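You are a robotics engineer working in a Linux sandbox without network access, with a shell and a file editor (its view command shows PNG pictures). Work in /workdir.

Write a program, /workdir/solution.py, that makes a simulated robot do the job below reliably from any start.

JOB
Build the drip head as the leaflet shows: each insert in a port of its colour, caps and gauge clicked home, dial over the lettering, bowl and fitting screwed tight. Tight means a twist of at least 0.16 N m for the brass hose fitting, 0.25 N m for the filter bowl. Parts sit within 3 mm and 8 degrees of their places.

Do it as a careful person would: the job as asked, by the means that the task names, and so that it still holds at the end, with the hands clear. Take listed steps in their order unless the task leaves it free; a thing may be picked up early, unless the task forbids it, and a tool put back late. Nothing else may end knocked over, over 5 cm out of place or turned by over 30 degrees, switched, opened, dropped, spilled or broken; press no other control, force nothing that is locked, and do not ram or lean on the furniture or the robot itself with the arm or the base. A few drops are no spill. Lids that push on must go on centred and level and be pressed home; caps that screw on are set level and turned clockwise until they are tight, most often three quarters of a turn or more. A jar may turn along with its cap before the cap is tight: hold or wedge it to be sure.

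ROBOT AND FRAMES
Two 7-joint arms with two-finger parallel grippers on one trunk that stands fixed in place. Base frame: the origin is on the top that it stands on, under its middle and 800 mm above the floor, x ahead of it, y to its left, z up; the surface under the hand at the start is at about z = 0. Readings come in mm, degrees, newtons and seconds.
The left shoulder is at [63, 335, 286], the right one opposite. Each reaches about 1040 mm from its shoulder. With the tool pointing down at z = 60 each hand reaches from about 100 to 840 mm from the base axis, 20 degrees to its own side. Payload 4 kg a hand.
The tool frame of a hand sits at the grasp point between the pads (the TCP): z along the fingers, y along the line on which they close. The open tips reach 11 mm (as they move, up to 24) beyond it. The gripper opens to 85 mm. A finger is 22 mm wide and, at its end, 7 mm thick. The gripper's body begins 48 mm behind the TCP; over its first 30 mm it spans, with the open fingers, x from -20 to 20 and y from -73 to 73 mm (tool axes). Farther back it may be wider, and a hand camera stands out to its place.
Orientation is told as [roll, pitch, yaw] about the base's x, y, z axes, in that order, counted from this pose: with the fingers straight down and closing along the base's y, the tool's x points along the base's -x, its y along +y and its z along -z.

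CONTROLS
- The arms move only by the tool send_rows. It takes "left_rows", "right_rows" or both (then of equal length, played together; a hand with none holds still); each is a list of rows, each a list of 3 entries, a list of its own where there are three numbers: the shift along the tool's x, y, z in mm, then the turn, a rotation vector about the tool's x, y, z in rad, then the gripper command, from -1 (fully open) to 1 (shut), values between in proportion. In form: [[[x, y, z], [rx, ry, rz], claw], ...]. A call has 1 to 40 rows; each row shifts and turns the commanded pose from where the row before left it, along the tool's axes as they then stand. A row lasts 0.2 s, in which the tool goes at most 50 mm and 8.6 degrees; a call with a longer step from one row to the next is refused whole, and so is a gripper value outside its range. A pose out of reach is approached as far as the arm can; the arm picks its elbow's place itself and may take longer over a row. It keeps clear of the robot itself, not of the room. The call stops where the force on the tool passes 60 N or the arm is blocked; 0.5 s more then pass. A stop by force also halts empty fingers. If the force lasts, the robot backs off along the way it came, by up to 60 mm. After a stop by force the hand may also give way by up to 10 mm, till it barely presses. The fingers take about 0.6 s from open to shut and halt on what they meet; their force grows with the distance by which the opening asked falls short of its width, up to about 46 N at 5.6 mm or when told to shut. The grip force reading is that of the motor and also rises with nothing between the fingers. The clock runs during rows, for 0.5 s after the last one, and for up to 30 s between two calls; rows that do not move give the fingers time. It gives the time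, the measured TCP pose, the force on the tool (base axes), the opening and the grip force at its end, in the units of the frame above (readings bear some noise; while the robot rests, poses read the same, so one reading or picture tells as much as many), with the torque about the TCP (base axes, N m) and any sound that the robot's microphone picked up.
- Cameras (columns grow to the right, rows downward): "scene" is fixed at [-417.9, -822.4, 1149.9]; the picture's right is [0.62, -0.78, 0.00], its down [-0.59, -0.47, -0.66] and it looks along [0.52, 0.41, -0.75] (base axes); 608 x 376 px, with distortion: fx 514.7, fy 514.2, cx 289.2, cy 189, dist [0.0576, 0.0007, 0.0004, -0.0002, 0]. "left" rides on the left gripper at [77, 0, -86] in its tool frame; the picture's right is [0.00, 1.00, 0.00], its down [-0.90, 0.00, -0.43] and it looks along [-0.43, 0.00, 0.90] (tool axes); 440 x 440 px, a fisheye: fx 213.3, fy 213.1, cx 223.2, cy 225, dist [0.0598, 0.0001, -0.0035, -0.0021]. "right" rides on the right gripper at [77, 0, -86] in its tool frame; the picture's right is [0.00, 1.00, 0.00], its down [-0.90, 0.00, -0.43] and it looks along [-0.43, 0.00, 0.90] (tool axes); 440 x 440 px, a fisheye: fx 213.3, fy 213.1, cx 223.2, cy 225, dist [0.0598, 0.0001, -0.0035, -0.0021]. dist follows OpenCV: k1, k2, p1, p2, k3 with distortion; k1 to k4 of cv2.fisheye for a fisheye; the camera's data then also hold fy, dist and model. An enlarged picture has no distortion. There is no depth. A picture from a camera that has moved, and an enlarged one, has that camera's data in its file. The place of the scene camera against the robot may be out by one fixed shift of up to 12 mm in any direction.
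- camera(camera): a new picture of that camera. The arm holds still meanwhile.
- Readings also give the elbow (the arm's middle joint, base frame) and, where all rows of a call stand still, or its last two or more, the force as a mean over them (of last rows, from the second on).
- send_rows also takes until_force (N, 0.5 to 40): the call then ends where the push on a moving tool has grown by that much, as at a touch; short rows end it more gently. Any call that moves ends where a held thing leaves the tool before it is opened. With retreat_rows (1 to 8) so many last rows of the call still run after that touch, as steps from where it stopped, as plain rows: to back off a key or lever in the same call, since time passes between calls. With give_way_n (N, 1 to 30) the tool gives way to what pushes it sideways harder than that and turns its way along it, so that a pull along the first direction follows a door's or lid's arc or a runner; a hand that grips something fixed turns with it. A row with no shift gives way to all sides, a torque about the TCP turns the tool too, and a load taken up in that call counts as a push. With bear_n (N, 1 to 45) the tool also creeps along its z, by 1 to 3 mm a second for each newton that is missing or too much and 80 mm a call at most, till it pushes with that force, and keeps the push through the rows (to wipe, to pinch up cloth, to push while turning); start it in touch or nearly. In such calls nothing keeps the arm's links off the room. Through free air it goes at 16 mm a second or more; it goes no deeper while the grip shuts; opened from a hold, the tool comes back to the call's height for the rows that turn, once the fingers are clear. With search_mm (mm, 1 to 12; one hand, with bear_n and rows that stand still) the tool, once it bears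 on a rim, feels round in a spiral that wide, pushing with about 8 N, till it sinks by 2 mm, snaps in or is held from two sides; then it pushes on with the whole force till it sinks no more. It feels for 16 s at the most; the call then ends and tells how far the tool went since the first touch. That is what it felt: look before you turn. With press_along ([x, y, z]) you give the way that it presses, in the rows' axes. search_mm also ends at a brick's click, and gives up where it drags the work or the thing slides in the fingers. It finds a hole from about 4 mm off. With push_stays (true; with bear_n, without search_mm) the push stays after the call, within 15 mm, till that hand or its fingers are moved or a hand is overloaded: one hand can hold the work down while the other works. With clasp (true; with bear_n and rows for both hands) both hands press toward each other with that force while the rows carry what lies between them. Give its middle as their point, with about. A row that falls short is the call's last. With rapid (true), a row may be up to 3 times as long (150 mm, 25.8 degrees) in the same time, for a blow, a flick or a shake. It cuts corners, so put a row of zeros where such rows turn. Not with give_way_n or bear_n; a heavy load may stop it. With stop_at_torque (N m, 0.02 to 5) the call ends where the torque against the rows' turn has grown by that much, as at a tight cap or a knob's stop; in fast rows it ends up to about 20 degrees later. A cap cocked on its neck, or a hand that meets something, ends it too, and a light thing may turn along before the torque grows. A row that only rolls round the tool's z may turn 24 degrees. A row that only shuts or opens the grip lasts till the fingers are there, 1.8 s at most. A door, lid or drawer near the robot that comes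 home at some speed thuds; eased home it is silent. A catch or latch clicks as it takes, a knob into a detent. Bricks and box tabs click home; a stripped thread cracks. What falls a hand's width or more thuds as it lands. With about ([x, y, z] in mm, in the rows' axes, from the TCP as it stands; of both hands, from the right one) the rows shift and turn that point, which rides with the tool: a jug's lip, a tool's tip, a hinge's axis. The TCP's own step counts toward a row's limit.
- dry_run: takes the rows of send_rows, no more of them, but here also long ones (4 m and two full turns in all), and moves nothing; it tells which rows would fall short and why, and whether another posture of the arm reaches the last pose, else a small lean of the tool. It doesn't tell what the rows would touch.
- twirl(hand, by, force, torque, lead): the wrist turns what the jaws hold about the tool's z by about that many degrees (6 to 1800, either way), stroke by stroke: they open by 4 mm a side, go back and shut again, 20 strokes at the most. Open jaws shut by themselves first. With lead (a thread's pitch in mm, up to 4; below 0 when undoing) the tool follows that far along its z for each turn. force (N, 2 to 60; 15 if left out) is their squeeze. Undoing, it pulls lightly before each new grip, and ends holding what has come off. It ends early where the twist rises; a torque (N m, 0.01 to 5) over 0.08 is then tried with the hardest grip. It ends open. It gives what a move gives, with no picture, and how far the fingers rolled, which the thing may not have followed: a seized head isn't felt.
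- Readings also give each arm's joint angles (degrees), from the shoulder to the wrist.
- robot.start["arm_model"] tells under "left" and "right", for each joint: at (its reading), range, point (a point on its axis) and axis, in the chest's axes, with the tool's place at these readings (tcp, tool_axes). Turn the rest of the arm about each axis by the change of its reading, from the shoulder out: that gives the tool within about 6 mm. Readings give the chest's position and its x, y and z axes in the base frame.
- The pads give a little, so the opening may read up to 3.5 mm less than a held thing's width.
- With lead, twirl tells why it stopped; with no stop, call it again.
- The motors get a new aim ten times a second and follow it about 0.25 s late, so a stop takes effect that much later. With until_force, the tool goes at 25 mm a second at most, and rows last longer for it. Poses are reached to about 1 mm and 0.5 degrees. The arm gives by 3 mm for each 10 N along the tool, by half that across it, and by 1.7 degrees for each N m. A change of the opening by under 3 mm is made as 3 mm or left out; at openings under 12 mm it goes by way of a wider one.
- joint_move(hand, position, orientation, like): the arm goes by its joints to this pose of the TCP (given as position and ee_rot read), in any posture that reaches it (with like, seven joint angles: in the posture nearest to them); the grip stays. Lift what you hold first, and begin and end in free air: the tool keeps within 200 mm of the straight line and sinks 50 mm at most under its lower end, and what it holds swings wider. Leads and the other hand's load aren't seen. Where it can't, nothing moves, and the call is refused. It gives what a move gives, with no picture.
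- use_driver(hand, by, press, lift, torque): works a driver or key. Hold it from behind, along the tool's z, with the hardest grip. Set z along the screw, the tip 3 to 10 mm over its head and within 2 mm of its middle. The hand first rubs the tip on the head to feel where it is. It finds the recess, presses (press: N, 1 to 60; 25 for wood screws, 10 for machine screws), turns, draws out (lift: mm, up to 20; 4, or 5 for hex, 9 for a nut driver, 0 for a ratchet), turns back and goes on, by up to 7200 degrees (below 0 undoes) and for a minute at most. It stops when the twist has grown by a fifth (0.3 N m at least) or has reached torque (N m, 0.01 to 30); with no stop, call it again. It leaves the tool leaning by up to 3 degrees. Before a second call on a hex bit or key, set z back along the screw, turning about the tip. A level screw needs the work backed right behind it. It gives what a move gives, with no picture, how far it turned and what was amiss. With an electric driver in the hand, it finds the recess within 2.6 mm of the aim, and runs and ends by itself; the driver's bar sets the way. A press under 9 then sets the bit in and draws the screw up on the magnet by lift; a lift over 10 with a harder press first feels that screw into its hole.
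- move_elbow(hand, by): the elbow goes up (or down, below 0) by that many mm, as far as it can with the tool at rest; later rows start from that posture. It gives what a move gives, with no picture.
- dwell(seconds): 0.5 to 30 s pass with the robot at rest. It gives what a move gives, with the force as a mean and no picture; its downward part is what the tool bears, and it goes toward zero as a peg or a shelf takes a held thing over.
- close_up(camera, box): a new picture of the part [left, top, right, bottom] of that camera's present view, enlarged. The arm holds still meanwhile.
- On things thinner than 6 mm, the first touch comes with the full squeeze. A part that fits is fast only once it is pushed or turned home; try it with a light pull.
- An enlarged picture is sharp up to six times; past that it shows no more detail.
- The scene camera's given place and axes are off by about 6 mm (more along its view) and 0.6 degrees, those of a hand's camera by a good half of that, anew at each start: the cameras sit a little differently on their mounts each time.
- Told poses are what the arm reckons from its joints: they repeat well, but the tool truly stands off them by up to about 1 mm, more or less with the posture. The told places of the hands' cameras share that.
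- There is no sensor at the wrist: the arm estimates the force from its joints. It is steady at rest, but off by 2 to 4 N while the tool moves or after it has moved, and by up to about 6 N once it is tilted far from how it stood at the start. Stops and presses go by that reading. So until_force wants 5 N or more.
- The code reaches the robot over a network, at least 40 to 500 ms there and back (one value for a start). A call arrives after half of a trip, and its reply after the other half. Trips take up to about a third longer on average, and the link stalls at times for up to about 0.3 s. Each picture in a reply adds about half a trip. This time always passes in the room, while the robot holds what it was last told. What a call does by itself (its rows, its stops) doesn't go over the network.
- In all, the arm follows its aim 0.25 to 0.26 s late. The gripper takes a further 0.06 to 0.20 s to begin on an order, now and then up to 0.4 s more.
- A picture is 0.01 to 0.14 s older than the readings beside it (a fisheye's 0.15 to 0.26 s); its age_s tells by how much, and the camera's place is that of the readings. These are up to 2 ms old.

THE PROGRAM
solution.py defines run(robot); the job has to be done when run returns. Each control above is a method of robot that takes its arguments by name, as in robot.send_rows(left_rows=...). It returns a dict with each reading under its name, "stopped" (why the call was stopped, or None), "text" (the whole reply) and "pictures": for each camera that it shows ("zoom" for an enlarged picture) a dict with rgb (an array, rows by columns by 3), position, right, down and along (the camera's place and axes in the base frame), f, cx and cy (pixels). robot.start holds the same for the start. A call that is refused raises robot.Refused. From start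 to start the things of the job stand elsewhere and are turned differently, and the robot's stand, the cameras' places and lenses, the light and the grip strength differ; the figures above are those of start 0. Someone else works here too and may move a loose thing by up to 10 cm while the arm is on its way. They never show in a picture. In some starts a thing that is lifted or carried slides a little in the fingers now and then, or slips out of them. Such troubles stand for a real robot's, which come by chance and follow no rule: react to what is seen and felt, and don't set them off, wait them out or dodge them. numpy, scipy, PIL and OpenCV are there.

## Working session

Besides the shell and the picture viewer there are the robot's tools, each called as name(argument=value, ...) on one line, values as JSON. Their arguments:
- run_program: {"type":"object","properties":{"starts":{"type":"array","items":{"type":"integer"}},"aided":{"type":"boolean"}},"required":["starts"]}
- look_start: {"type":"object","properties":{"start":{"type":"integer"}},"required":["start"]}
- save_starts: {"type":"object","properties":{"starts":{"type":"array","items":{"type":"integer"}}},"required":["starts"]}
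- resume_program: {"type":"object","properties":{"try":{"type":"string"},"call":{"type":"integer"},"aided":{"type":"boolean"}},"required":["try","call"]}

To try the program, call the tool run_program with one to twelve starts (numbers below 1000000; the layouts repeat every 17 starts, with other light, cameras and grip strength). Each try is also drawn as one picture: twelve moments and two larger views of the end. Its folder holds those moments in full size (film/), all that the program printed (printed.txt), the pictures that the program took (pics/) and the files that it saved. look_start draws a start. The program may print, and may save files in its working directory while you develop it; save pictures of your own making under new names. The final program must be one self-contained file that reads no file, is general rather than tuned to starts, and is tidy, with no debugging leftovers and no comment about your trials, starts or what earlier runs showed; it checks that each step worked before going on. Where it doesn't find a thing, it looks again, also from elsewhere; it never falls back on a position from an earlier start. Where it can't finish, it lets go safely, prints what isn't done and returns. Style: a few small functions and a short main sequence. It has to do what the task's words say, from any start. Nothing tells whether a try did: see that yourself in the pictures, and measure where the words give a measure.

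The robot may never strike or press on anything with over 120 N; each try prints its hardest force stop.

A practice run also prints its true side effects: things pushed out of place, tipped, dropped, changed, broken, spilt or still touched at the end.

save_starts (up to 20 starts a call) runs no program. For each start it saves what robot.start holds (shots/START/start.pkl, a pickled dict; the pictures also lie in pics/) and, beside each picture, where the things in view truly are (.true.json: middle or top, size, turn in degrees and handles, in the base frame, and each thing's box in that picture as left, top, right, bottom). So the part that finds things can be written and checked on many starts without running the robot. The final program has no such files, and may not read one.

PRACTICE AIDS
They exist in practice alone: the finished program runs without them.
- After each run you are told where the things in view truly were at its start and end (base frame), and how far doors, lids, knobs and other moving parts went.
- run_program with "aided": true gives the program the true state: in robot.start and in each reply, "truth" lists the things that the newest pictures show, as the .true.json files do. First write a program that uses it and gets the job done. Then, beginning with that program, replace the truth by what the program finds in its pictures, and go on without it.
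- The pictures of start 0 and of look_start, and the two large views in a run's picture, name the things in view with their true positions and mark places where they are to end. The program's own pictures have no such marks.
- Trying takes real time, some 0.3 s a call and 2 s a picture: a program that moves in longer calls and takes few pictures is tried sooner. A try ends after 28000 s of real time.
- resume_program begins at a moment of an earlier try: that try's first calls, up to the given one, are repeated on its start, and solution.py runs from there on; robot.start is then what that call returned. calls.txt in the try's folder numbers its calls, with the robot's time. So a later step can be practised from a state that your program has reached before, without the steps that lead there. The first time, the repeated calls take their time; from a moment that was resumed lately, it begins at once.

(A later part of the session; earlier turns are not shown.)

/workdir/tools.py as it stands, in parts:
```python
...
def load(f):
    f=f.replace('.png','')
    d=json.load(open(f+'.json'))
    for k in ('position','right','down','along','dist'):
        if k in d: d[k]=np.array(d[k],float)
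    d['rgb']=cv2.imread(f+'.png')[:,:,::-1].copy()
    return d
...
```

```bash
cd /workdir && ls && cat build.sh && wc -l src/*.py
```

```text
__pycache__
build.sh
exp
g0.py
g1.pkl
g1.py
g2.pkl
g2.py
g3.pkl
g3.py
g4.pkl
g4.py
g5.py
geo_files.json
geofit.py
lib0.py
montage.py
pics
runs
shots
solution.py
src
start0
tools.py
v
#!/bin/bash
# usage: build.sh main.py  (concatenates the numbered sources and the given main)
cd /workdir; cat src/[1-8]*.py "$@" > solution.py; python3 -m py_compile solution.py
   87 src/10_base.py
   49 src/20_outline.py
  176 src/30_arm.py
  312 total
```

```bash
cd /workdir && cat src/10_base.py src/20_outline.py src/30_arm.py && cat exp/geo.py
```

```text
"""Builds the drip head of the leaflet with two arms and their hand cameras.

Lengths are in mm and angles in degrees. A pose is a 4x4 matrix in the base frame. A part's
own frame has its origin in the middle of its foot and z along its axis.
"""
import itertools

import cv2
import numpy as np
from scipy import ndimage
from scipy.spatial.transform import Rotation

X, Y, Z = np.eye(3)


class Trouble(Exception):
    """A step did not work out."""


# ---------------------------------------------------------------- geometry

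def unit(v):
    return v / np.maximum(np.linalg.norm(v, axis=-1, keepdims=True), 1e-9)


def pose(place=(0, 0, 0), axes=np.eye(3)):
    T = np.eye(4)
    T[:3, :3], T[:3, 3] = axes, place
    return T


def turn(axis, degrees=1.0):
    return pose(axes=Rotation.from_rotvec(np.multiply(axis, degrees), degrees=True).as_matrix())


def rotvec(T):
    return Rotation.from_matrix(T[:3, :3]).as_rotvec(degrees=True)


def raised(T, height):
    return pose(height * Z) @ T


def carry(T, points):
    """Points moved by one pose, or by each of a stack of poses."""
    return np.asarray(points, float) @ np.swapaxes(T[..., :3, :3], -1, -2) + T[..., None, :3, 3]


def angle(a, b):
    return np.degrees(np.arccos(np.clip(np.sum(unit(a) * unit(b), axis=-1), -1, 1)))


def swing(a, b):
    """The shortest turn that takes direction a to direction b."""
    return turn(unit(np.cross(a, b)), angle(a, b))


def rod(start, end, radius):
    """A solid cylinder: its pose, half length and radius."""
    start, end = np.array(start, float), np.array(end, float)
    way = end - start
    return (pose((start + end) / 2) @ swing(Z, way if way[2] >= 0 else -way),
            np.array([radius, np.linalg.norm(way) / 2]))


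def box(low, high):
    """A solid box: its pose and half sizes."""
    return pose(np.add(low, high) / 2), np.subtract(high, low) / 2


def placed(T, solids):
    return [(T @ frame, half) for frame, half in solids]


def distance(points, solids):
    """The signed distance from each point to the nearest of the solids."""
    nearest = np.full(points.shape[:-1], 1e3)
    for frame, half in solids:
        local = (points - frame[:3, 3]) @ frame[:3, :3]
        if len(half) == 2:
            local = np.stack([np.hypot(local[..., 0], local[..., 1]), local[..., 2]], -1)
        over = np.abs(local) - half
        gap = np.linalg.norm(np.maximum(over, 0), axis=-1) + np.minimum(over.max(-1), 0)
        nearest = np.minimum(nearest, gap)
    return nearest


# ---------------------------------------------------------------- shapes and their outlines

class Shape:
    """A thing made of turned pieces, each a pose, a profile of (radius, z) and further rings."""

    def __init__(self, *pieces):
        self.pieces = pieces
        self.solids = [(frame @ pose((z0 + z1) / 2 * Z), np.array([min(r0, r1), (z1 - z0) / 2]))
                       for frame, profile, _ in pieces
                       for (r0, z0), (r1, z1) in zip(profile, profile[1:]) if z1 > z0]

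    def contour(self, eye, spacing):
        """Points on all rings and side lines, their tangents and the way out of the shape."""
        found = []
        for frame, profile, rings in self.pieces:
            ex, ey, ez = carry(np.linalg.inv(frame), [eye])[0]
            rows = []
            for r, z in list(profile) + list(rings):
                a = np.linspace(0, 2 * np.pi, max(int(2 * np.pi * r / spacing), 6), endpoint=False)
                out = np.stack([np.cos(a), np.sin(a), 0 * a], -1)
                rows.append([r * out + z * Z, np.cross(Z, out)])
            for (r0, z0), (r1, z1) in zip(profile, profile[1:]):
                lean = (r0 + (r1 - r0) / max(z1 - z0, 1e-6) * (ez - z0)) / max(np.hypot(ex, ey), 1e-6)
                t = np.linspace(0.1, 0.9, int((z1 - z0) / spacing) + 2)[:, None]
                for side in (-1, 1) if z1 - z0 > 4 else ():
                    a = np.arctan2(ey, ex) + side * np.arccos(np.clip(lean, -1, 1))
                    out = np.array([np.cos(a), np.sin(a), 0])
                    start, end = r0 * out + z0 * Z, r1 * out + z1 * Z
                    rows.append([start + t * (end - start), unit(end - start) + 0 * t])
            points, tangents = np.concatenate(rows, axis=1)
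            found.append([carry(frame, points), tangents @ frame[:3, :3].T])
        return np.concatenate(found, axis=1)

    def outline(self, eye, spacing, screens=()):
        """The part of the contour that an eye sees; all in the shape's own frame."""
        points, tangents = self.contour(eye, spacing)
        keep = ~hidden(points, eye, self.solids + list(screens))
        return points[keep], tangents[keep]


def hidden(points, eye, solids):
    steps = np.array([1, 2, 4, 7, 10, 14, 19, 25, 32, 40, 50, 62])[:, None, None]
    return distance(points + steps * unit(eye - points), solids).min(0) < -0.2


def turned(profile, rings=(), frame=np.eye(4)):
    return frame, profile, rings


# ---------------------------------------------------------------- the robot

DOWN = turn(Y, 180)
SHOULDERS = {"left": np.array([60., 330., 286.]), "right": np.array([60., -330., 286.])}
UPPER_ARM, FOREARM, WRIST_TO_TCP = 421, 314, 310
FULL_OPENING, PAD_HALF_WIDTH = 85.0, 11.0
TRUNK = [rod((0, 0, 0), (0, 0, 100), 52), box((-85, -35, 85), (70, 35, 115)),
         rod((-10, 0, 100), (-190, 0, 800), 32)]
TRUNK += [rod(s * (1, 1, 0), s + (0, 0, 50), 49) for s in SHOULDERS.values()]
TRUNK += [rod(s - (0, 0, 60), s + (0, 0, 50), 66) for s in SHOULDERS.values()]


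def tip_reach(opening):
    """How far the finger tips stand out beyond the TCP."""
    return np.sqrt(57.15 ** 2 - (opening / 2 - 5.5) ** 2) - 33.15


def lattice(xs, ys, zs):
    return np.array(list(itertools.product(xs, ys, zs)), float)


def finger_points(opening):
    """Points on the two fingers, in the tool's frame."""
    inner, tip = opening / 2, tip_reach(opening)
    one = np.vstack([lattice((-11, 0, 11), (inner, inner + 7), tip - np.array([0, 9, 18, 28, 37])),
                     lattice((-8, 8), [inner + 13], tip - np.array([7, 17, 27, 37]))])
    return np.vstack([one, one * (1, -1, 1)])


def body_points(opening):
    """Points on the rest of the hand, its camera and the wrist, in the tool's frame."""
    inner, tip = opening / 2, tip_reach(opening)
    knuckle, hinge = np.array([inner + 32, tip - 45]), np.array([62 + inner / 4, tip - 95])
    link = [(x, side * y, z) for y, z in np.linspace(knuckle, hinge, 5)
            for x in (-17, 0, 17) for side in (-1, 1)]
    ring = np.radians(np.arange(0, 360, 30))
    wrist = [(r * np.cos(a), r * np.sin(a), -z) for a in ring
             for r, z in ((38, 100), (38, 130), (39, 165), (39, 200), (42, 240), (55, 280), (58, 325))]
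    return np.vstack([link, wrist,
                      lattice((-14, 14), (-inner - 16, -inner, inner, inner + 16), [tip - 42]),
                      lattice((-20, 20), (-28, -10, 10, 28), (-48, -65, -82)),
                      lattice([63], (-13, 0, 13), [-93]), lattice([85], (-13, 0, 13), [-83]),
                      lattice([98], (-13, 0, 13), [-106]),
                      lattice((-54, -32), (-16, 0, 16), (-83, -119)),
                      lattice((50, 77), (-45, -22, 0, 22, 45), (-130, -168))])


def strain(side, tools):
    """For each tool pose, how near the arm comes to its limits: 0 at ease, 1 at a limit."""
    shoulder, along = SHOULDERS[side], tools[..., :3, 2]
    wrist = tools[..., :3, 3] - WRIST_TO_TCP * along
    span = np.linalg.norm(wrist - shoulder, axis=-1, keepdims=True)
    out = (wrist - shoulder) / span
    middle = (span ** 2 + UPPER_ARM ** 2 - FOREARM ** 2) / (2 * span)
    rise = np.sqrt(np.maximum(UPPER_ARM ** 2 - middle ** 2, 0))
    elbow = shoulder + middle * out + rise * unit(Z - out * out[..., 2:])
    behind = (shoulder[0] - wrist[..., 0]) / 60 - 0.5
    return np.max([(300 - span[..., 0]) / 50, (span[..., 0] - 660) / 66, behind,
                   (angle(wrist - elbow, along) - 85) / 27, 0 * behind], axis=0)


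def tilt_and_yaw(tool):
    tilt = swing(-Z, tool[:3, 2])
    return rotvec(tilt), rotvec(tilt.T @ pose(axes=tool[:3, :3]) @ DOWN)[2]


def tool_pose(place, yaw=0.0, tilt=(0, 0, 0)):
    return pose(place) @ turn(tilt) @ turn(Z, yaw) @ DOWN


class Hand:
    """One arm: its commanded pose, its last readings and its camera's correction."""

    def __init__(self, robot, side):
        self.robot, self.side = robot, side
        self.asked = FULL_OPENING
        self.mount = np.eye(4)
        self.load = np.zeros((0, 3))
        self.aim = np.eye(4)
        self.note(robot.start)

    def note(self, reply, touching=False):
        """Takes in a reply; the aim follows the arm where the two have parted."""
        self.reply = reply
        angles = Rotation.from_euler("xyz", self.read("ee_rot"), degrees=True)
        self.pose = pose(self.read("position"), angles.as_matrix()) @ DOWN
        off = np.linalg.inv(self.aim) @ self.pose
        parted = np.linalg.norm(off[:3, 3]) > 2.0 or np.linalg.norm(rotvec(off)) > 1.2
        if reply["stopped"] or (parted and not touching):
            self.aim = self.pose
        return reply

    def read(self, name):
        return np.array(self.reply[f"{self.side}_{name}"], float)

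    def rows(self, path, step, step_turn=8.0):
        rows, now = [], self.aim
        for goal in path:
            leg = np.linalg.inv(now) @ goal
            spin = rotvec(leg)
            count = int(max(np.linalg.norm(leg[:3, 3]) / step, np.linalg.norm(spin) / step_turn)) + 1
            for k in range(count):
                shift = turn(spin, k / count)[:3, :3].T @ leg[:3, 3] / count
                rows.append([shift.tolist(), np.radians(spin / count).tolist(),
                             1 - 2 * self.asked / FULL_OPENING])
            now = goal
        return rows

    def send(self, path, step=40.0, touching=False, **options):
        """Moves through the poses; tells why the move stopped early, if it did."""
        rows, self.aim = self.rows(path, step), path[-1]
        for first in range(0, len(rows), 40):
            reply = self.robot.send_rows(**{f"{self.side}_rows": rows[first:first + 40]}, **options)
            if reply["stopped"]:
                break
        return self.note(reply, touching)["stopped"]

    def move(self, *path, step=40.0):
        """Moves through free air."""
        stopped = self.send(path, step)
        if stopped:
            raise Trouble(f"the {self.side} arm was stopped: {stopped}")

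    def grip(self, opening):
        self.asked = float(np.clip(opening, 0, FULL_OPENING))
        self.send([self.aim], touching=True)
        return self.read("opening")

    def reaches(self, path):
        rows = self.rows(path, 4000, 170)
        return "fall short" not in self.robot.dry_run(**{f"{self.side}_rows": rows})["text"]

    def solids(self):
        """The arm as an obstacle to the other one."""
        tip, elbow = self.pose[:3, 3], self.read("elbow")
        wrist = tip - WRIST_TO_TCP * self.pose[:3, 2]
        return [rod(SHOULDERS[self.side], elbow, 55), rod(elbow, wrist, 55), rod(wrist, tip, 90)]

    def crossings(self, goal, height):
        """Ways to the goal at a height, round the shoulder; the least wound one first."""
        shoulder = SHOULDERS[self.side]
        ends = np.array([self.aim[:3, 3], goal[:3, 3]]) - shoulder
        radius, bearing = np.hypot(*ends.T[:2]), np.degrees(np.arctan2(ends[:, 1], ends[:, 0]))
        (tilt0, yaw0), (tilt1, yaw1) = tilt_and_yaw(self.aim), tilt_and_yaw(goal)
        sense = 1 if self.side == "left" else -1
        wound = sense * self.read("joint angles")[[4, 6]].sum() + bearing[1] - bearing[0]
        spin = (yaw1 - yaw0 + 180) % 360 - 180
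        for spin in sorted((spin, spin - 360 * np.sign(spin)), key=lambda s: abs(wound - s)):
            path = []
            for t in np.linspace(0, 1, 9):
                place = (1 - t) * ends[0] + t * ends[1]
                place[:2] *= max(1, min(*radius, 260) / np.hypot(*place[:2]))
                place += shoulder
                place[2] = height
                path.append(tool_pose(place, yaw0 + t * spin, (1 - t) * tilt0 + t * tilt1))
            yield path + [goal]

    def clear_of(self, path, solids):
        stops = [self.aim] + path
        tools = np.array([pose((1 - t) * a[:3, 3] + t * b[:3, 3], b[:3, :3])
                          for a, b in zip(stops, path) for t in (0.25, 0.5, 0.75, 1)])
        points = np.vstack([finger_points(self.asked)[::4], body_points(self.asked), self.load])
        gaps = distance(carry(tools, points), solids).min(-1)
        return gaps[:4].min() > 0 and gaps[-4:].min() > 0 and gaps[4:-4].min() > 12

    def travel(self, goal, solids, then=()):
        """Goes over the obstacles to a pose from which the poses `then` can be reached."""
        lowest = max(self.aim[2, 3], goal[2, 3])
        for height in sorted({max(lowest, h) for h in (0, 190, 260, 340)}):
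            for path in self.crossings(goal, height):
                if self.clear_of(path, solids) and self.reaches(path + list(then)):
                    self.move(*path)
                    return True
        return False


def proj(pic,P):
    d=np.asarray(P,float)-pic['position']
    x,y,z=d@pic['right'],d@pic['down'],d@pic['along']
    r=np.hypot(x,y); th=np.arctan2(r,z); k=pic['dist']
    td=th*(1+k[0]*th**2+k[1]*th**4+k[2]*th**6+k[3]*th**8)/max(r,1e-9)
    return np.array([pic['cx']+pic['f']*x*td,pic['cy']+pic['fy']*y*td])
def run(robot):
    H={s:Hand(robot,s) for s in ('left','right')}
    sy=[t['centre'][1] for t in robot.start['truth'] if 'seal' in t['name']][0]
    solids=TRUNK+[box((430,-2000,0),(900,2000,300)),box((0,-2000,-100),(900,2000,60)),rod((265,sy-725,0),(265,sy-725,220),60)]
    for h in H.values():
        h.move(tool_pose([min(h.aim[0,3],380),h.aim[1,3],340]))
    def park(h): print('park',h.travel(tool_pose([220,620 if h.side=='left' else -620,340],0),solids))
    park(H['right'])
    import json
    log=[]
    def views(h,targets,centre,specs):
        for yaw,tilt,dist in specs:
            T=tool_pose([0,0,0],yaw)@turn(Y,tilt)
            cam=carry(T,[[77,0,-86]])[0]; look=T[:3,:3]@unit(np.array([-0.3,0,0.95]))
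            T[:3,3]=np.array(centre)-dist*look-cam
            ok=strain(h.side,T)<1 and h.travel(T,solids)
            print(h.side,yaw,tilt,T[:3,3].round(),strain(h.side,T).round(2),ok,h.read('joint angles'))
            if not ok: continue
            pic=robot.camera(camera=h.side)['pictures'][h.side]
            for name,P,size in targets:
                u=proj(pic,P); half=max(37,213*size/np.linalg.norm(P-pic['position']))
                b=[int(x) for x in (u[0]-half,u[1]-half,u[0]+half,u[1]+half)]
                if min(b)<0 or max(b)>440: continue
                robot.close_up(camera=h.side,box=b); log.append((name,h.side))
    L,R=H['left'],H['right']
    specs=[(0,0,230),(90,0,230),(180,0,230),(-90,0,230),(0,20,260),(180,-35,260),(90,-30,240),(-90,-30,240)]
    views(L,[('inlet',[298,sy-160,55],30),('boss',[298,sy-230,55],35),('sock',[298,sy-305,55],30),('seal',[298,sy,24],40),('gauge',[375,sy-75,50],50)],[298,sy-140,40],specs)
    T={t['name']:t['centre'] for t in robot.start['truth']}
    views(L,[('fit',T['brass hose fitting'],40),('screen',T['filter screen'],40),('strainer',T['inlet strainer'],25),('bowl',[300,sy+95,25],55)],[220,sy,20],specs)
    park(L)
    views(R,[('ports',[298,sy-410,55],85),('port',[325,sy-410,55],30),('sock',[298,sy-305,55],30),('capup',[205,15,37],35),('caplie',[207,151,27],35),('ins',[364,-170,27],25)],[280,sy-380,40],specs)
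    json.dump(log,open('log.json','w'))
```

```bash
cd /workdir && cat geofit.py && cat tools.py montage.py && cat g5.py && ls runs runs/007_start7 shots/0 && python3 -c "
import pickle
s=pickle.load(open('shots/0/start.pkl','rb'))
print(s.keys())
"
```

```text
import json,sys
import numpy as np, cv2
from tools import load
exec(open('src/10_base.py').read()); exec(open('src/20_outline.py').read())
def nudge(x): return pose(x[:3])@turn(x[3:6])
class V:
    def __init__(s,f,side):
        p=load(f); s.name=f; s.side=side; s.rgb=p['rgb']; s.f=p['f']; s.c=np.array([p['cx'],p['cy']])
        A=np.stack([p['right'],p['down'],p['along']],1); u,_,vt=np.linalg.svd(A)
        s.cam=pose(p['position'],u@vt)
        s.img=cv2.GaussianBlur(np.sqrt(s.rgb.astype(np.float32)+4),(0,0),1.0)
    def pix(s,P): return s.c+s.f*P[:,:2]/P[:,2:]
def search(v,u,n,R):
    o=np.arange(-R-1,R+1.01,0.5)
    q=(u[:,None]+o[None,:,None]*n[:,None]).astype(np.float32)
    I=cv2.remap(v.img,q[...,0],q[...,1],cv2.INTER_CUBIC,borderMode=cv2.BORDER_REPLICATE)
    g=np.linalg.norm(I[:,2:]-I[:,:-2],axis=-1); o=o[1:-1]
    peak=np.zeros_like(g); peak[:,1:-1]=np.where((g[:,1:-1]>=g[:,2:])&(g[:,1:-1]>=g[:,:-2]),g[:,1:-1],0)
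    k=np.clip((np.sqrt(peak)*np.exp(-0.5*(o/(0.7*R))**2)).argmax(1),1,len(o)-2); i=np.arange(len(k))
    a,b,c=g[i,k-1],g[i,k],g[i,k+1]
    return o[k]+0.25*np.clip((c-a)/np.maximum(2*b-a-c,1e-6),-1,1),peak[i,k]
def fit(model,x0,sig,radii=(6,4,3,2,1.2,0.8,0.6,0.6),verbose=True):
    """model(x)-> list of (view, shape, T_part_in_cam); radii in mm"""
    names=list(x0); x=np.array([x0[k] for k in names],float)+np.random.RandomState(1).uniform(-.03,.03,len(names)); xp=x.copy(); s=np.array([sig.get(k,2.0) for k in names])
    def pts(x,masks=None,cnt=None):
        out=[]
        for j,(v,sh,T) in enumerate(model(dict(zip(names,x)))):
            eye=np.linalg.inv(T)[:3,3]
            P,Tn=sh.contour(eye,2.0) if masks is None else sh.contour(eye,2.0)
            out.append((v,sh,eye,P,v.pix(carry(T,P)),v.pix(carry(T,P+0.1*Tn))))
        return out
    for R in radii:
        base=pts(x); obs=[]
        for v,sh,eye,P,u,u2 in base:
            m=~hidden(P,eye,sh.solids)&(u>3).all(1)&(u<436).all(1)
            t=unit(u2-u); n=np.stack([-t[:,1],t[:,0]],1); ppm=v.f/np.linalg.norm(eye-P.mean(0))
            if m.sum()==0: obs.append((m,n[m],np.zeros(0),np.zeros(0),ppm)); continue
            d,g=search(v,u[m],n[m],max(R*ppm,2))
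            obs.append((m,n[m],d/ppm,np.clip((g-0.05)/0.2,0,1),ppm))
        J=[]
        for i in range(len(x)):
            for h in (1e-5,-1e-5):
                x2=x.copy(); x2[i]+=h; b2=pts(x2)
                if all(len(a[4])==len(b[4]) for a,b in zip(base,b2)): break
            J.append(np.concatenate([((b[4]-a[4])[o[0]]*o[1]).sum(1)/h/o[4] for a,b,o in zip(base,b2,obs)]))
        J=np.array(J).T; d=np.concatenate([o[2] for o in obs]); w0=np.concatenate([o[3] for o in obs])
        dx=np.zeros(len(x))
        for it in range(8):
            w=w0/(1+((d-J@dx)/(0.3*R))**2)/0.5**2
            dx=np.linalg.solve(J.T@(J*w[:,None])+np.diag(1/s**2),J.T@(w*d)+(xp-x)/s**2)
        x=x+dx
    res=d-J@dx
    if verbose: print('med res',np.median(np.abs(res[w0>.5])).round(3),{k:round(float(a),2) for k,a in zip(names,x)})
    return dict(zip(names,x))
def draw(items):
    ims={}
    for v,sh,T in items:
        im=ims.setdefault(v.name,(255*(v.rgb[:,:,::-1]/255.)**0.75).astype(np.uint8).copy())
        P,_=sh.outline(np.linalg.inv(T)[:3,3],1.5)
        for u in v.pix(carry(T,P)): cv2.circle(im,(int(u[0]*16),int(u[1]*16)),10,(255,0,255),-1,cv2.LINE_AA,4)
    return list(ims.values())
G=json.load(open('geo_files.json'))
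def views(*names): return [V(f,s) for n in names for f,s in G[n]]
import json, cv2, numpy as np
from lib0 import *
def load(f):
    f=f.replace('.png','')
    d=json.load(open(f+'.json'))
    for k in ('position','right','down','along','dist'):
        if k in d: d[k]=np.array(d[k],float)
    d['rgb']=cv2.imread(f+'.png')[:,:,::-1].copy()
    return d
def rectify(pic,o,ex,ey,xr,yr,s=3,grid=10):
    xs=np.arange(xr[0],xr[1],1/s); ys=np.arange(yr[0],yr[1],1/s)
    P=np.array(o,float)+xs[None,:,None]*np.array(ex,float)+ys[:,None,None]*np.array(ey,float)
    uv=project(pic,P).astype(np.float32)
    im=cv2.remap(pic['rgb'][:,:,::-1].copy(),uv[...,0],uv[...,1],cv2.INTER_CUBIC)
    if grid:
        ov=im.copy()
        for x in range(int(np.ceil(xr[0]/grid))*grid,int(xr[1]),grid):
            u=int(round((x-xr[0])*s)); cv2.line(ov,(u,0),(u,im.shape[0]),(0,255,255),1)
            if x%(2*grid)==0: cv2.putText(im,str(x),(u-10,10),0,0.35,(0,255,255),1);cv2.putText(ov,str(x),(u-10,10),0,0.35,(0,255,255),1)
        for y in range(int(np.ceil(yr[0]/grid))*grid,int(yr[1]),grid):
            v=int(round((y-yr[0])*s)); cv2.line(ov,(0,v),(im.shape[1],v),(0,255,255),1)
            if y%(2*grid)==0: cv2.putText(im,str(y),(0,v+4),0,0.35,(0,255,255),1);cv2.putText(ov,str(y),(0,v+4),0,0.35,(0,255,255),1)
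        im=cv2.addWeighted(im,0.8,ov,0.2,0)
    return im
import sys, cv2, numpy as np
def montage(files, out, cols=3, scale=1.0, label=True):
    ims=[]
    for f in files:
        im=cv2.imread(f) if isinstance(f,str) else f
        im=cv2.resize(im,None,fx=scale,fy=scale,interpolation=cv2.INTER_CUBIC if scale>1 else cv2.INTER_AREA)
        if label and isinstance(f,str): cv2.putText(im,'/'.join(f.split('/')[-3:]),(3,12),0,0.4,(0,255,255),1)
        ims.append(im)
    h=max(i.shape[0] for i in ims); w=max(i.shape[1] for i in ims)
    rows=(len(ims)+cols-1)//cols
    M=np.zeros((rows*h,cols*w,3),np.uint8)
    for k,i in enumerate(ims):
        M[k//cols*h:k//cols*h+i.shape[0],k%cols*w:k%cols*w+i.shape[1]]=i
    cv2.imwrite(out,M)
if __name__=='__main__':
    montage(sys.argv[4:],sys.argv[1],int(sys.argv[2]),float(sys.argv[3]))
src=open('g4.py').read().split('def m1')[0]; exec(src)
c=pickle.load(open('g4.pkl','rb'))
def m(x):
    sh=Shape(turned([(x['br'],48.5),(x['br'],x['b1']),(x['b2r'],x['bh']),(x['gr'],x['bh']),(x['gr'],x['gh'])]))
    return [(v,sh,C(v,c,pose([x['x'],x['y'],0]))) for v in VS['boss']]
x=fit(m,dict(x=298.5,y=116.3,br=19.3,b1=66,b2r=18,bh=67.6,gr=8.7,gh=85),{},radii=(2,1.5,1,.7,.6))
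ims=draw(m(x))[3:5]
def lying(x): return pose([x['x'],x['y'],x['z']])@turn(Z,x['yaw'])@turn(Y,90)
def m(x):
    sh=Shape(turned([(x['r'],0),(x['r'],x['h1']),(x['r2'],x['h1']),(x['r2'],x['h2']),(x['r3'],x['h3']),(x['r2'],x['h4']),(x['r2'],x['h5']),(x['r4'],58)]))
    return [(v,sh,C(v,c,lying(x)@pose(-29*Z))) for v in VS['fit']]
x=fit(m,dict(x=147,y=430,z=17,yaw=60,r=16.8,h1=33,r2=8,h2=42,r3=6.3,h3=44,h4=46,h5=56,r4=6.5),{'yaw':10,'r':.2,'r2':.2,'r3':.2,'r4':.2,'h2':.3,'h3':.3,'h4':.3,'h5':.3},radii=(4,3,2,1.5,1,.7,.6))
ims+=draw(m(x))[::2]
def m(x):
    sh=Shape(turned([(x['r'],0),(x['r1'],x['h1']),(x['r2'],76)]))
    return [(v,sh,C(v,c,lying(x)@pose(-38*Z))) for v in VS['bowl']]
x=fit(m,dict(x=299,y=447,z=25,yaw=-112,r=25,r1=25,h1=70,r2=20),{'yaw':10,'x':10,'y':10,'r':.5,'r1':.5},radii=(8,8,6,4,3,2,1.5,1,.7,.6))
ims+=draw(m(x))[::2]
def m(x):
    sh=Shape(turned([(x['r'],-x['t']),(x['r'],x['t'])],[(x['rd'],-x['t'])],turn(Y,90)))
    return [(v,sh,C(v,c,pose([x['x'],x['y'],x['z']])@turn(Z,x['yaw']))) for v in VS['gauge']]
x=fit(m,dict(x=372,y=268,z=62,yaw=0,r=22,t=10,rd=20),{'yaw':3,'x':10,'y':10,'z':10,'r':.3,'t':.3,'rd':.3},radii=(8,8,6,4,3,2))
x=fit(m,x,{},radii=(2,1.5,1,.7,.6))
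d=draw(m(x)); ims+=[d[0],d[4]]
montage(ims,'v/a.png',4,.8)
runs:
002_start7
003_start7
004_start7
005_start7
006_start0
006_start1
006_start2
006_start3
006_start4
006_start5
006_start6
006_start7
006_start8
007_start7

runs/007_start7:
calls.txt
film
film.png
log.json
pics
printed.txt
solution.py

shots/0:
pics
start.pkl
dict_keys(['stopped', 'text', 'clock', 'left_position', 'left_ee_rot', 'left_force', 'left_moment', 'left_opening', 'left_grasp_force', 'left_joint angles', 'left_elbow', 'right_position', 'right_ee_rot', 'right_force', 'right_moment', 'right_opening', 'right_grasp_force', 'right_joint angles', 'right_elbow', 'chest position', 'chest axes', 'pictures', 'arm_model'])
```

View /workdir/start0/pics/000_scene.png

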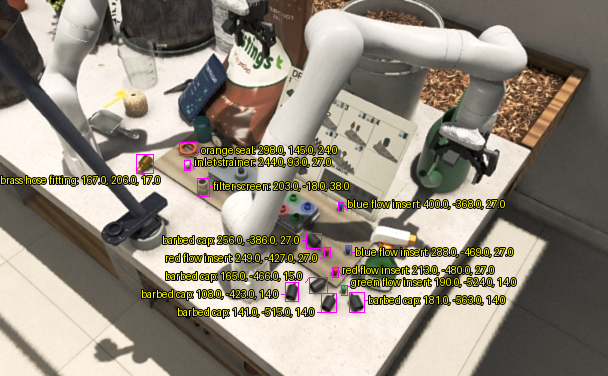

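View /workdir/v/a.png

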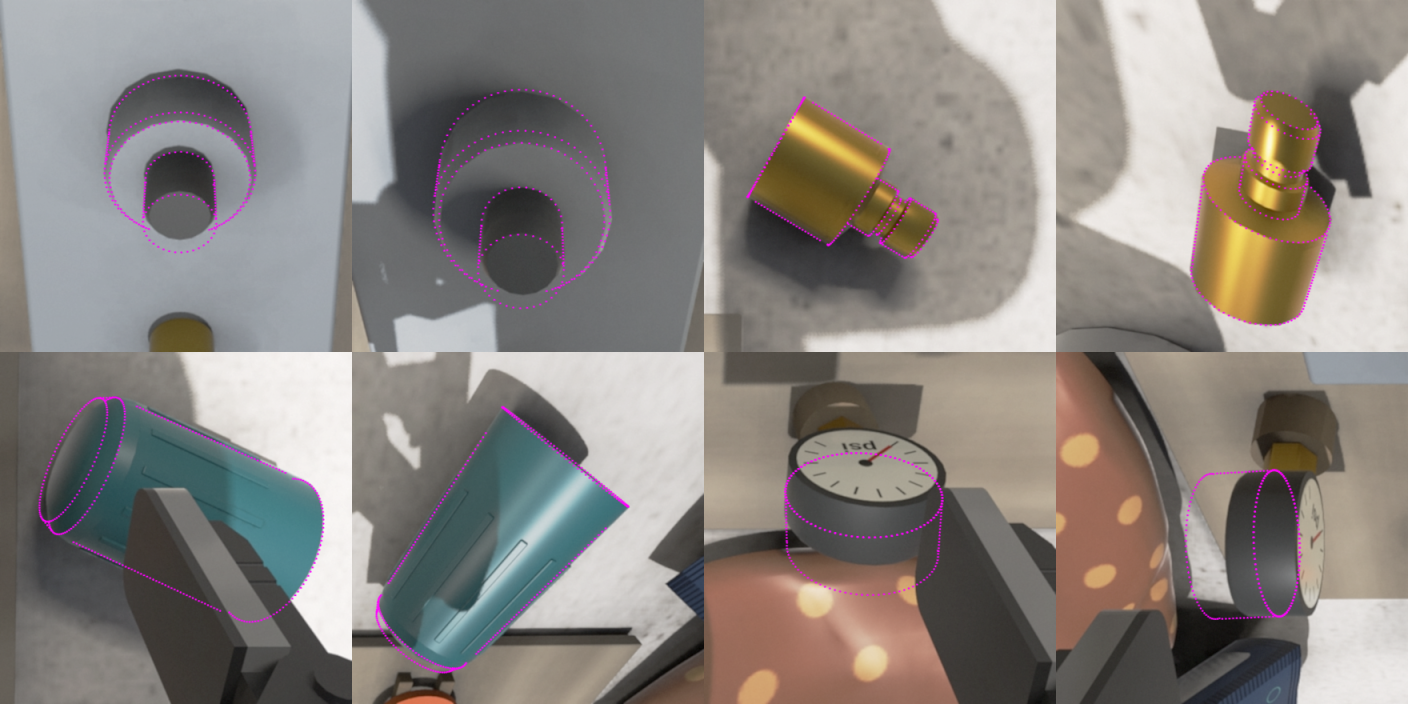

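```bash
cd /workdir && python3 -c "
import json,glob
for s in range(17):
    T={}
    for f in sorted(glob.glob(f'shots/{s}/pics/*.true.json')):
        d=json.load(open(f))
        d=d if isinstance(d,list) else d.get('things',d)
        for t in d:
            T[(t['name'],tuple(round(x) for x in t['centre']))]=t
    if s==0: print(list(T.values())[0])
    print(s,' '.join('%s(%d,%d,%d%s)'%(k[0].split()[-1][:3] if 'insert' not in k[0] else k[0][0].upper(),*k[1],(',y%d'%t['yaw']) if t.get('tilt',0)>30 else '') for k,t in T.items()))
"; cat runs/007_start7/printed.txt | head -30; head -20 runs/007_start7/calls.txt
```

```text
{'name': 'red flow insert', 'centre': [249.0, -427.0, 27.0], 'size': [14.0, 14.0, 28.0], 'yaw': -33.0, 'tilt': 0, 'foot_top_z': [13.0, 41.0], 'box': [324, 247, 330, 257]}
0 R(249,-427,27) G(190,-524,14) B(400,-368,27) B(288,-469,27) R(213,-480,27) G(379,-540,7,y-179) str(244,93,27) sea(298,145,24) scr(203,-18,38) cap(108,-423,14,y23) cap(205,-243,37) cap(256,-386,27,y-13) cap(181,-563,14,y58) cap(165,-466,15,y-102) cap(141,-515,14,y8) fit(167,206,17,y-72)
1 R(381,-336,27) G(169,-462,14) B(384,-243,27) B(339,-283,27) R(162,-356,14) G(393,-449,14) str(194,198,27) sea(298,245,24) scr(240,193,38) cap(241,264,27,y17) cap(129,146,14,y30) cap(150,-414,14,y-37) cap(210,-360,27,y43) cap(286,-323,27,y86) cap(341,-339,27,y99) fit(214,332,17,y10)
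2 R(356,-737,14) G(271,-565,27) B(210,-674,27) B(176,-671,14) R(321,-566,27) G(395,-608,27) str(257,43,14) sea(298,-55,24) scr(217,-237,38) cap(278,-634,27,y32) cap(152,-708,14,y12) cap(234,-576,27,y29) cap(115,-660,14,y-84) cap(223,-331,27,y-9) cap(188,-755,14,y107) fit(205,-20,30,y51)
3 R(365,-389,27) G(283,-378,27) B(332,-402,27) B(131,-394,14) R(381,-444,27) G(385,-521,14) str(125,24,14) sea(298,145,24) scr(205,94,38) cap(229,-372,27,y14) cap(205,-243,37) cap(283,-417,27,y179) cap(178,-564,14,y152) cap(128,-457,14,y33) cap(261,-483,27,y-114) fit(246,232,17,y22)
4 R(278,-411,27) G(397,-422,27) B(350,-575,14) B(200,-463,27) R(193,-562,14) G(312,-405,27) str(137,24,14) sea(298,145,24) scr(211,56,38) cap(138,83,14,y-139) cap(388,-323,27,y49) cap(144,-552,14,y-86) cap(312,-453,27,y-52) cap(367,-535,14,y7) cap(114,-400,14,y-3) fit(192,292,17,y-100)
5 R(134,-617,14) G(388,-427,27) B(278,-601,27) B(301,-457,27) R(175,-648,14) G(293,-549,27) str(245,-53,27) sea(298,45,24) scr(172,-16,25) cap(216,-556,27,y79) cap(205,-343,37) cap(108,-558,14,y84) cap(366,-539,27,y132) cap(164,-568,14,y-40) cap(344,-622,15,y-160) fit(121,64,17,y159)
6 R(113,-687,14) G(292,-631,27) B(312,-559,27) B(220,-700,27) R(192,-634,27) G(261,-579,27) str(101,-75,8,y68) sea(298,-55,24) scr(236,48,25) cap(205,-385,37) cap(353,-724,14,y-75) cap(339,-637,27,y-2) cap(269,-693,27,y28) cap(368,-759,14,y-164) cap(179,-753,14,y-148) fit(152,11,17,y130)
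7 R(358,-353,14) G(373,-207,27) B(178,-344,14) B(359,-326,14) R(217,-207,27) G(364,-170,27) str(256,259,27) sea(298,345,24) scr(151,259,25) cap(205,15,37) cap(207,151,27,y-24) cap(308,-217,27,y-12) cap(248,-261,27,y11) cap(130,-254,14,y-163) cap(387,-251,27,y-23) fit(147,430,17,y150)
8 R(362,-494,27) G(270,-577,27) B(246,-473,27) B(224,-536,27) R(377,-650,14) G(295,-481,27) str(119,21,14) sea(298,45,24) scr(120,-22,25) cap(213,-113,27,y151) cap(127,-573,14,y-126) cap(295,-519,27,y164) cap(133,-635,14,y139) cap(153,-519,14,y173) cap(370,-602,27,y-138) fit(207,78,30,y152)
9 R(177,-331,14) G(209,-111,27) B(372,-146,27) B(287,-227,27) R(259,-327,7,y96) G(227,-42,27) str(240,383,27) sea(298,345,24) scr(280,283,38) cap(288,-169,27,y39) cap(203,128,27,y-43) cap(106,215,14,y149) cap(148,-289,14,y-109) cap(476,-364,14,y-23) cap(173,-236,15,y-116) fit(238,443,17,y35)
10 R(374,-765,14) G(278,-593,27) B(153,-665,7,y83) B(240,-638,27) R(190,-767,14) G(174,-730,14) str(209,-96,27) sea(298,-55,24) scr(314,-138,38) cap(218,-326,27,y-85) cap(205,-443,37) cap(137,-619,14,y159) cap(103,-669,14,y-177) cap(268,-700,27,y-155) cap(329,-584,27,y56) fit(135,-13,17,y-38)
11 R(369,-393,14) G(335,-317,27) B(151,-268,14) B(249,-331,27) R(381,-252,27) G(386,-202,27) str(249,282,27) sea(298,295,24) scr(145,185,25) cap(205,-35,37) cap(217,172,27,y-163) cap(263,-227,27,y-98) cap(194,-409,14,y-13) cap(254,-274,27,y-23) cap(155,-330,14,y82) fit(220,326,30,y44)
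12 R(246,-555,27) G(135,-495,14) B(402,-449,27) B(253,-459,27) R(252,-598,27) G(283,-489,27) str(210,-163,27) sea(298,45,24) scr(160,-31,25) cap(153,-608,14,y-170) cap(205,-343,37) cap(198,-530,27,y-61) cap(343,-563,27,y-120) cap(444,-666,14,y132) cap(296,-640,14,y53) fit(132,78,17,y130)
13 R(337,-387,27) G(158,-466,14) B(328,-516,14) B(380,-376,27) R(332,-557,14) G(192,-531,14) str(176,36,14) sea(298,145,24) scr(300,52,38) cap(205,-412,27,y-23) cap(111,-465,14,y-80) cap(390,-332,27,y-35) cap(267,-469,27,y93) cap(248,-375,27,y80) cap(377,-546,14,y0) fit(128,259,17,y-67)
14 R(276,-340,27) G(386,-255,27) B(391,-371,27) B(129,-346,14) R(346,-402,27) G(387,-518,14) str(297,140,27) sea(298,195,24) scr(163,116,25) cap(191,163,27,y92) cap(252,-410,27,y-60) cap(384,-485,24) cap(315,-331,27,y66) cap(105,-419,14,y135) cap(135,-540,14,y10) fit(136,270,17,y156)
15 R(390,-406,27) G(171,-571,14) B(360,-675,14) B(315,-588,27) R(376,-447,27) G(252,-559,27) str(291,141,14) sea(298,45,24) scr(220,-193,38) cap(115,7,14,y-145) cap(360,-545,27,y16) cap(241,-521,27,y-119) cap(354,-630,14,y-64) cap(307,-532,27,y-22) cap(132,-643,14,y-171) fit(149,94,17,y-119)
16 R(156,-747,14) G(351,-678,27) B(332,-618,27) B(114,-626,14) R(311,-689,27) G(289,-582,27) str(246,27,14) sea(298,-55,24) scr(201,-208,38) cap(296,-149,27,y-27) cap(205,-443,37) cap(268,-691,27,y-2) cap(156,-641,14,y170) cap(390,-562,27,y-98) fit(82,-14,17,y3) bow(373,-50,51)
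park True
left 0 0 [306. 205. 173.] -0.0 True [ -5.9   9.9 -36.9 126.5   8.3  46.  143.6]
left 90 0 [298. 213. 173.] -0.0 True [  4.1   7.  -23.7 128.4   3.7  45.3  60. ]
left 180 0 [290. 205. 173.] -0.0 True [ 14.7   6.  -14.6 129.1   1.9  45.2 -30.4]
left -90 0 [298. 197. 173.] -0.0 True [  24.2    7.    -5.4  127.8    1.    45.5 -120.1]
left 0 20 [352. 205. 193.] -0.0 False [  24.2    7.    -5.4  127.8    1.    45.5 -120.1]
left 180 -35 [392. 205. 172.] 0.13 False [  24.2    7.    -5.4  127.8    1.    45.5 -120.1]
left 90 -30 [298. 138. 166.] -0.0 True [ 28.3  34.7 -40.1 106.   32.5  79.6   6.1]
left -90 -30 [298. 272. 166.] 0.06 True [-24.4  11.8  -2.  135.4 -36.   51.2 -40.1]
left 0 0 [228. 345. 153.] 1.11 False [-24.4  11.8  -2.  135.4 -36.   51.2 -40.1]
left 90 0 [220. 353. 153.] 1.2 False [-24.4  11.8  -2.  135.4 -36.   51.2 -40.1]
left 180 0 [212. 345. 153.] 1.32 False [-24.4  11.8  -2.  135.4 -36.   51.2 -40.1]
left -90 0 [220. 337. 153.] 1.22 False [-24.4  11.8  -2.  135.4 -36.   51.2 -40.1]
left 0 20 [274. 345. 173.] -0.0 True [   4.1   14.5    8.3  122.6   -0.6   63.1 -175.4]
left 180 -35 [314. 345. 152.] -0.0 False [   4.1   14.5    8.3  122.6   -0.6   63.1 -175.4]
left 90 -30 [220. 278. 146.] 0.17 True [ 18.9  21.  -41.4 135.2  31.8  61.5   4.7]
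left -90 -30 [220. 412. 146.] -0.0 True [-56.7  17.9  -0.6 132.1 -19.2  57.  -19.4]
park True
right 0 0 [288. -35. 173.] -0.0 True [ -88.9  -28.1 -121.3  110.4  -28.5   57.4  160.5]
right 90 0 [280. -27. 173.] -0.0 True [-78.4 -64.6 -74.  109.9 -60.6  95.  -76.9]
right 180 0 [272. -35. 173.] -0.0 True [ -89.5  -25.  -126.3  111.9  -24.7   55.4  -24.9]
right -90 0 [280. -43. 173.] -0.0 True [-105.6  -19.5 -147.5  112.8  -13.1   51.2   55. ]
right 0 20 [334. -35. 193.] -0.0 True [-129.1  -32.2 -155.    90.7  -22.7   79.2  160.7]
right 180 -35 [374. -35. 172.] 0.23 False [-129.1  -32.2 -155.    90.7  -22.7   79.2  160.7]
right 90 -30 [ 280. -102.  166.] 0.5 True [-108.3  -21.5 -107.1  137.6  -64.1   59.3  -43.3]
right -90 -30 [280.  32. 166.] 0.11 True [ -97.7  -47.3 -145.7   75.4   -6.5   87.9   39.7]
1 1.0 s send_rows
2 2.5 s send_rows
3 2.7 s dry_run
4 7.1 s send_rows
5 7.2 s dry_run
6 10.7 s send_rows
7 10.9 s camera
8 11.2 s close_up
9 11.4 s close_up
10 11.7 s close_up
11 12.0 s close_up
12 12.2 s close_up
13 12.5 s dry_run
14 16.8 s send_rows
15 17.0 s camera
16 17.2 s close_up
17 17.5 s close_up
18 17.8 s close_up
19 18.0 s close_up
20 18.3 s dry_run
```

```bash
cd /workdir && ls v | head -80; ls runs/006_start0/pics | head -30; ls runs/002_start7/pics runs/003_start7/pics | head -60
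```

```text
a.png
b.png
000_left.json
000_left.png
000_right.json
000_right.png
000_scene.json
000_scene.png
006_right.json
006_right.png
007_zoom.json
007_zoom.png
009_right.json
009_right.png
010_zoom.json
010_zoom.png
013_right.json
013_right.png
014_zoom.json
014_zoom.png
018_left.json
018_left.png
019_zoom.json
019_zoom.png
021_left.json
021_left.png
022_zoom.json
022_zoom.png
runs/002_start7/pics:
000_left.json
000_left.png
000_right.json
000_right.png
000_scene.json
000_scene.png

runs/003_start7/pics:
000_left.json
000_left.png
000_right.json
000_right.png
000_scene.json
000_scene.png
005_right.json
005_right.png
006_zoom.json
006_zoom.png
007_zoom.json
007_zoom.png
008_zoom.json
008_zoom.png
009_zoom.json
009_zoom.png
010_zoom.json
010_zoom.png
012_right.json
012_right.png
015_left.json
015_left.png
016_zoom.json
016_zoom.png
017_zoom.json
017_zoom.png
018_zoom.json
018_zoom.png
019_zoom.json
019_zoom.png
020_zoom.json
020_zoom.png
```

```bash
cd /workdir && python3 montage.py v/a.png 3 1.0 runs/003_start7/pics/00[6789]_zoom.png runs/003_start7/pics/010_zoom.png runs/003_start7/pics/016_zoom.png && echo ok
```

```text
ok
```

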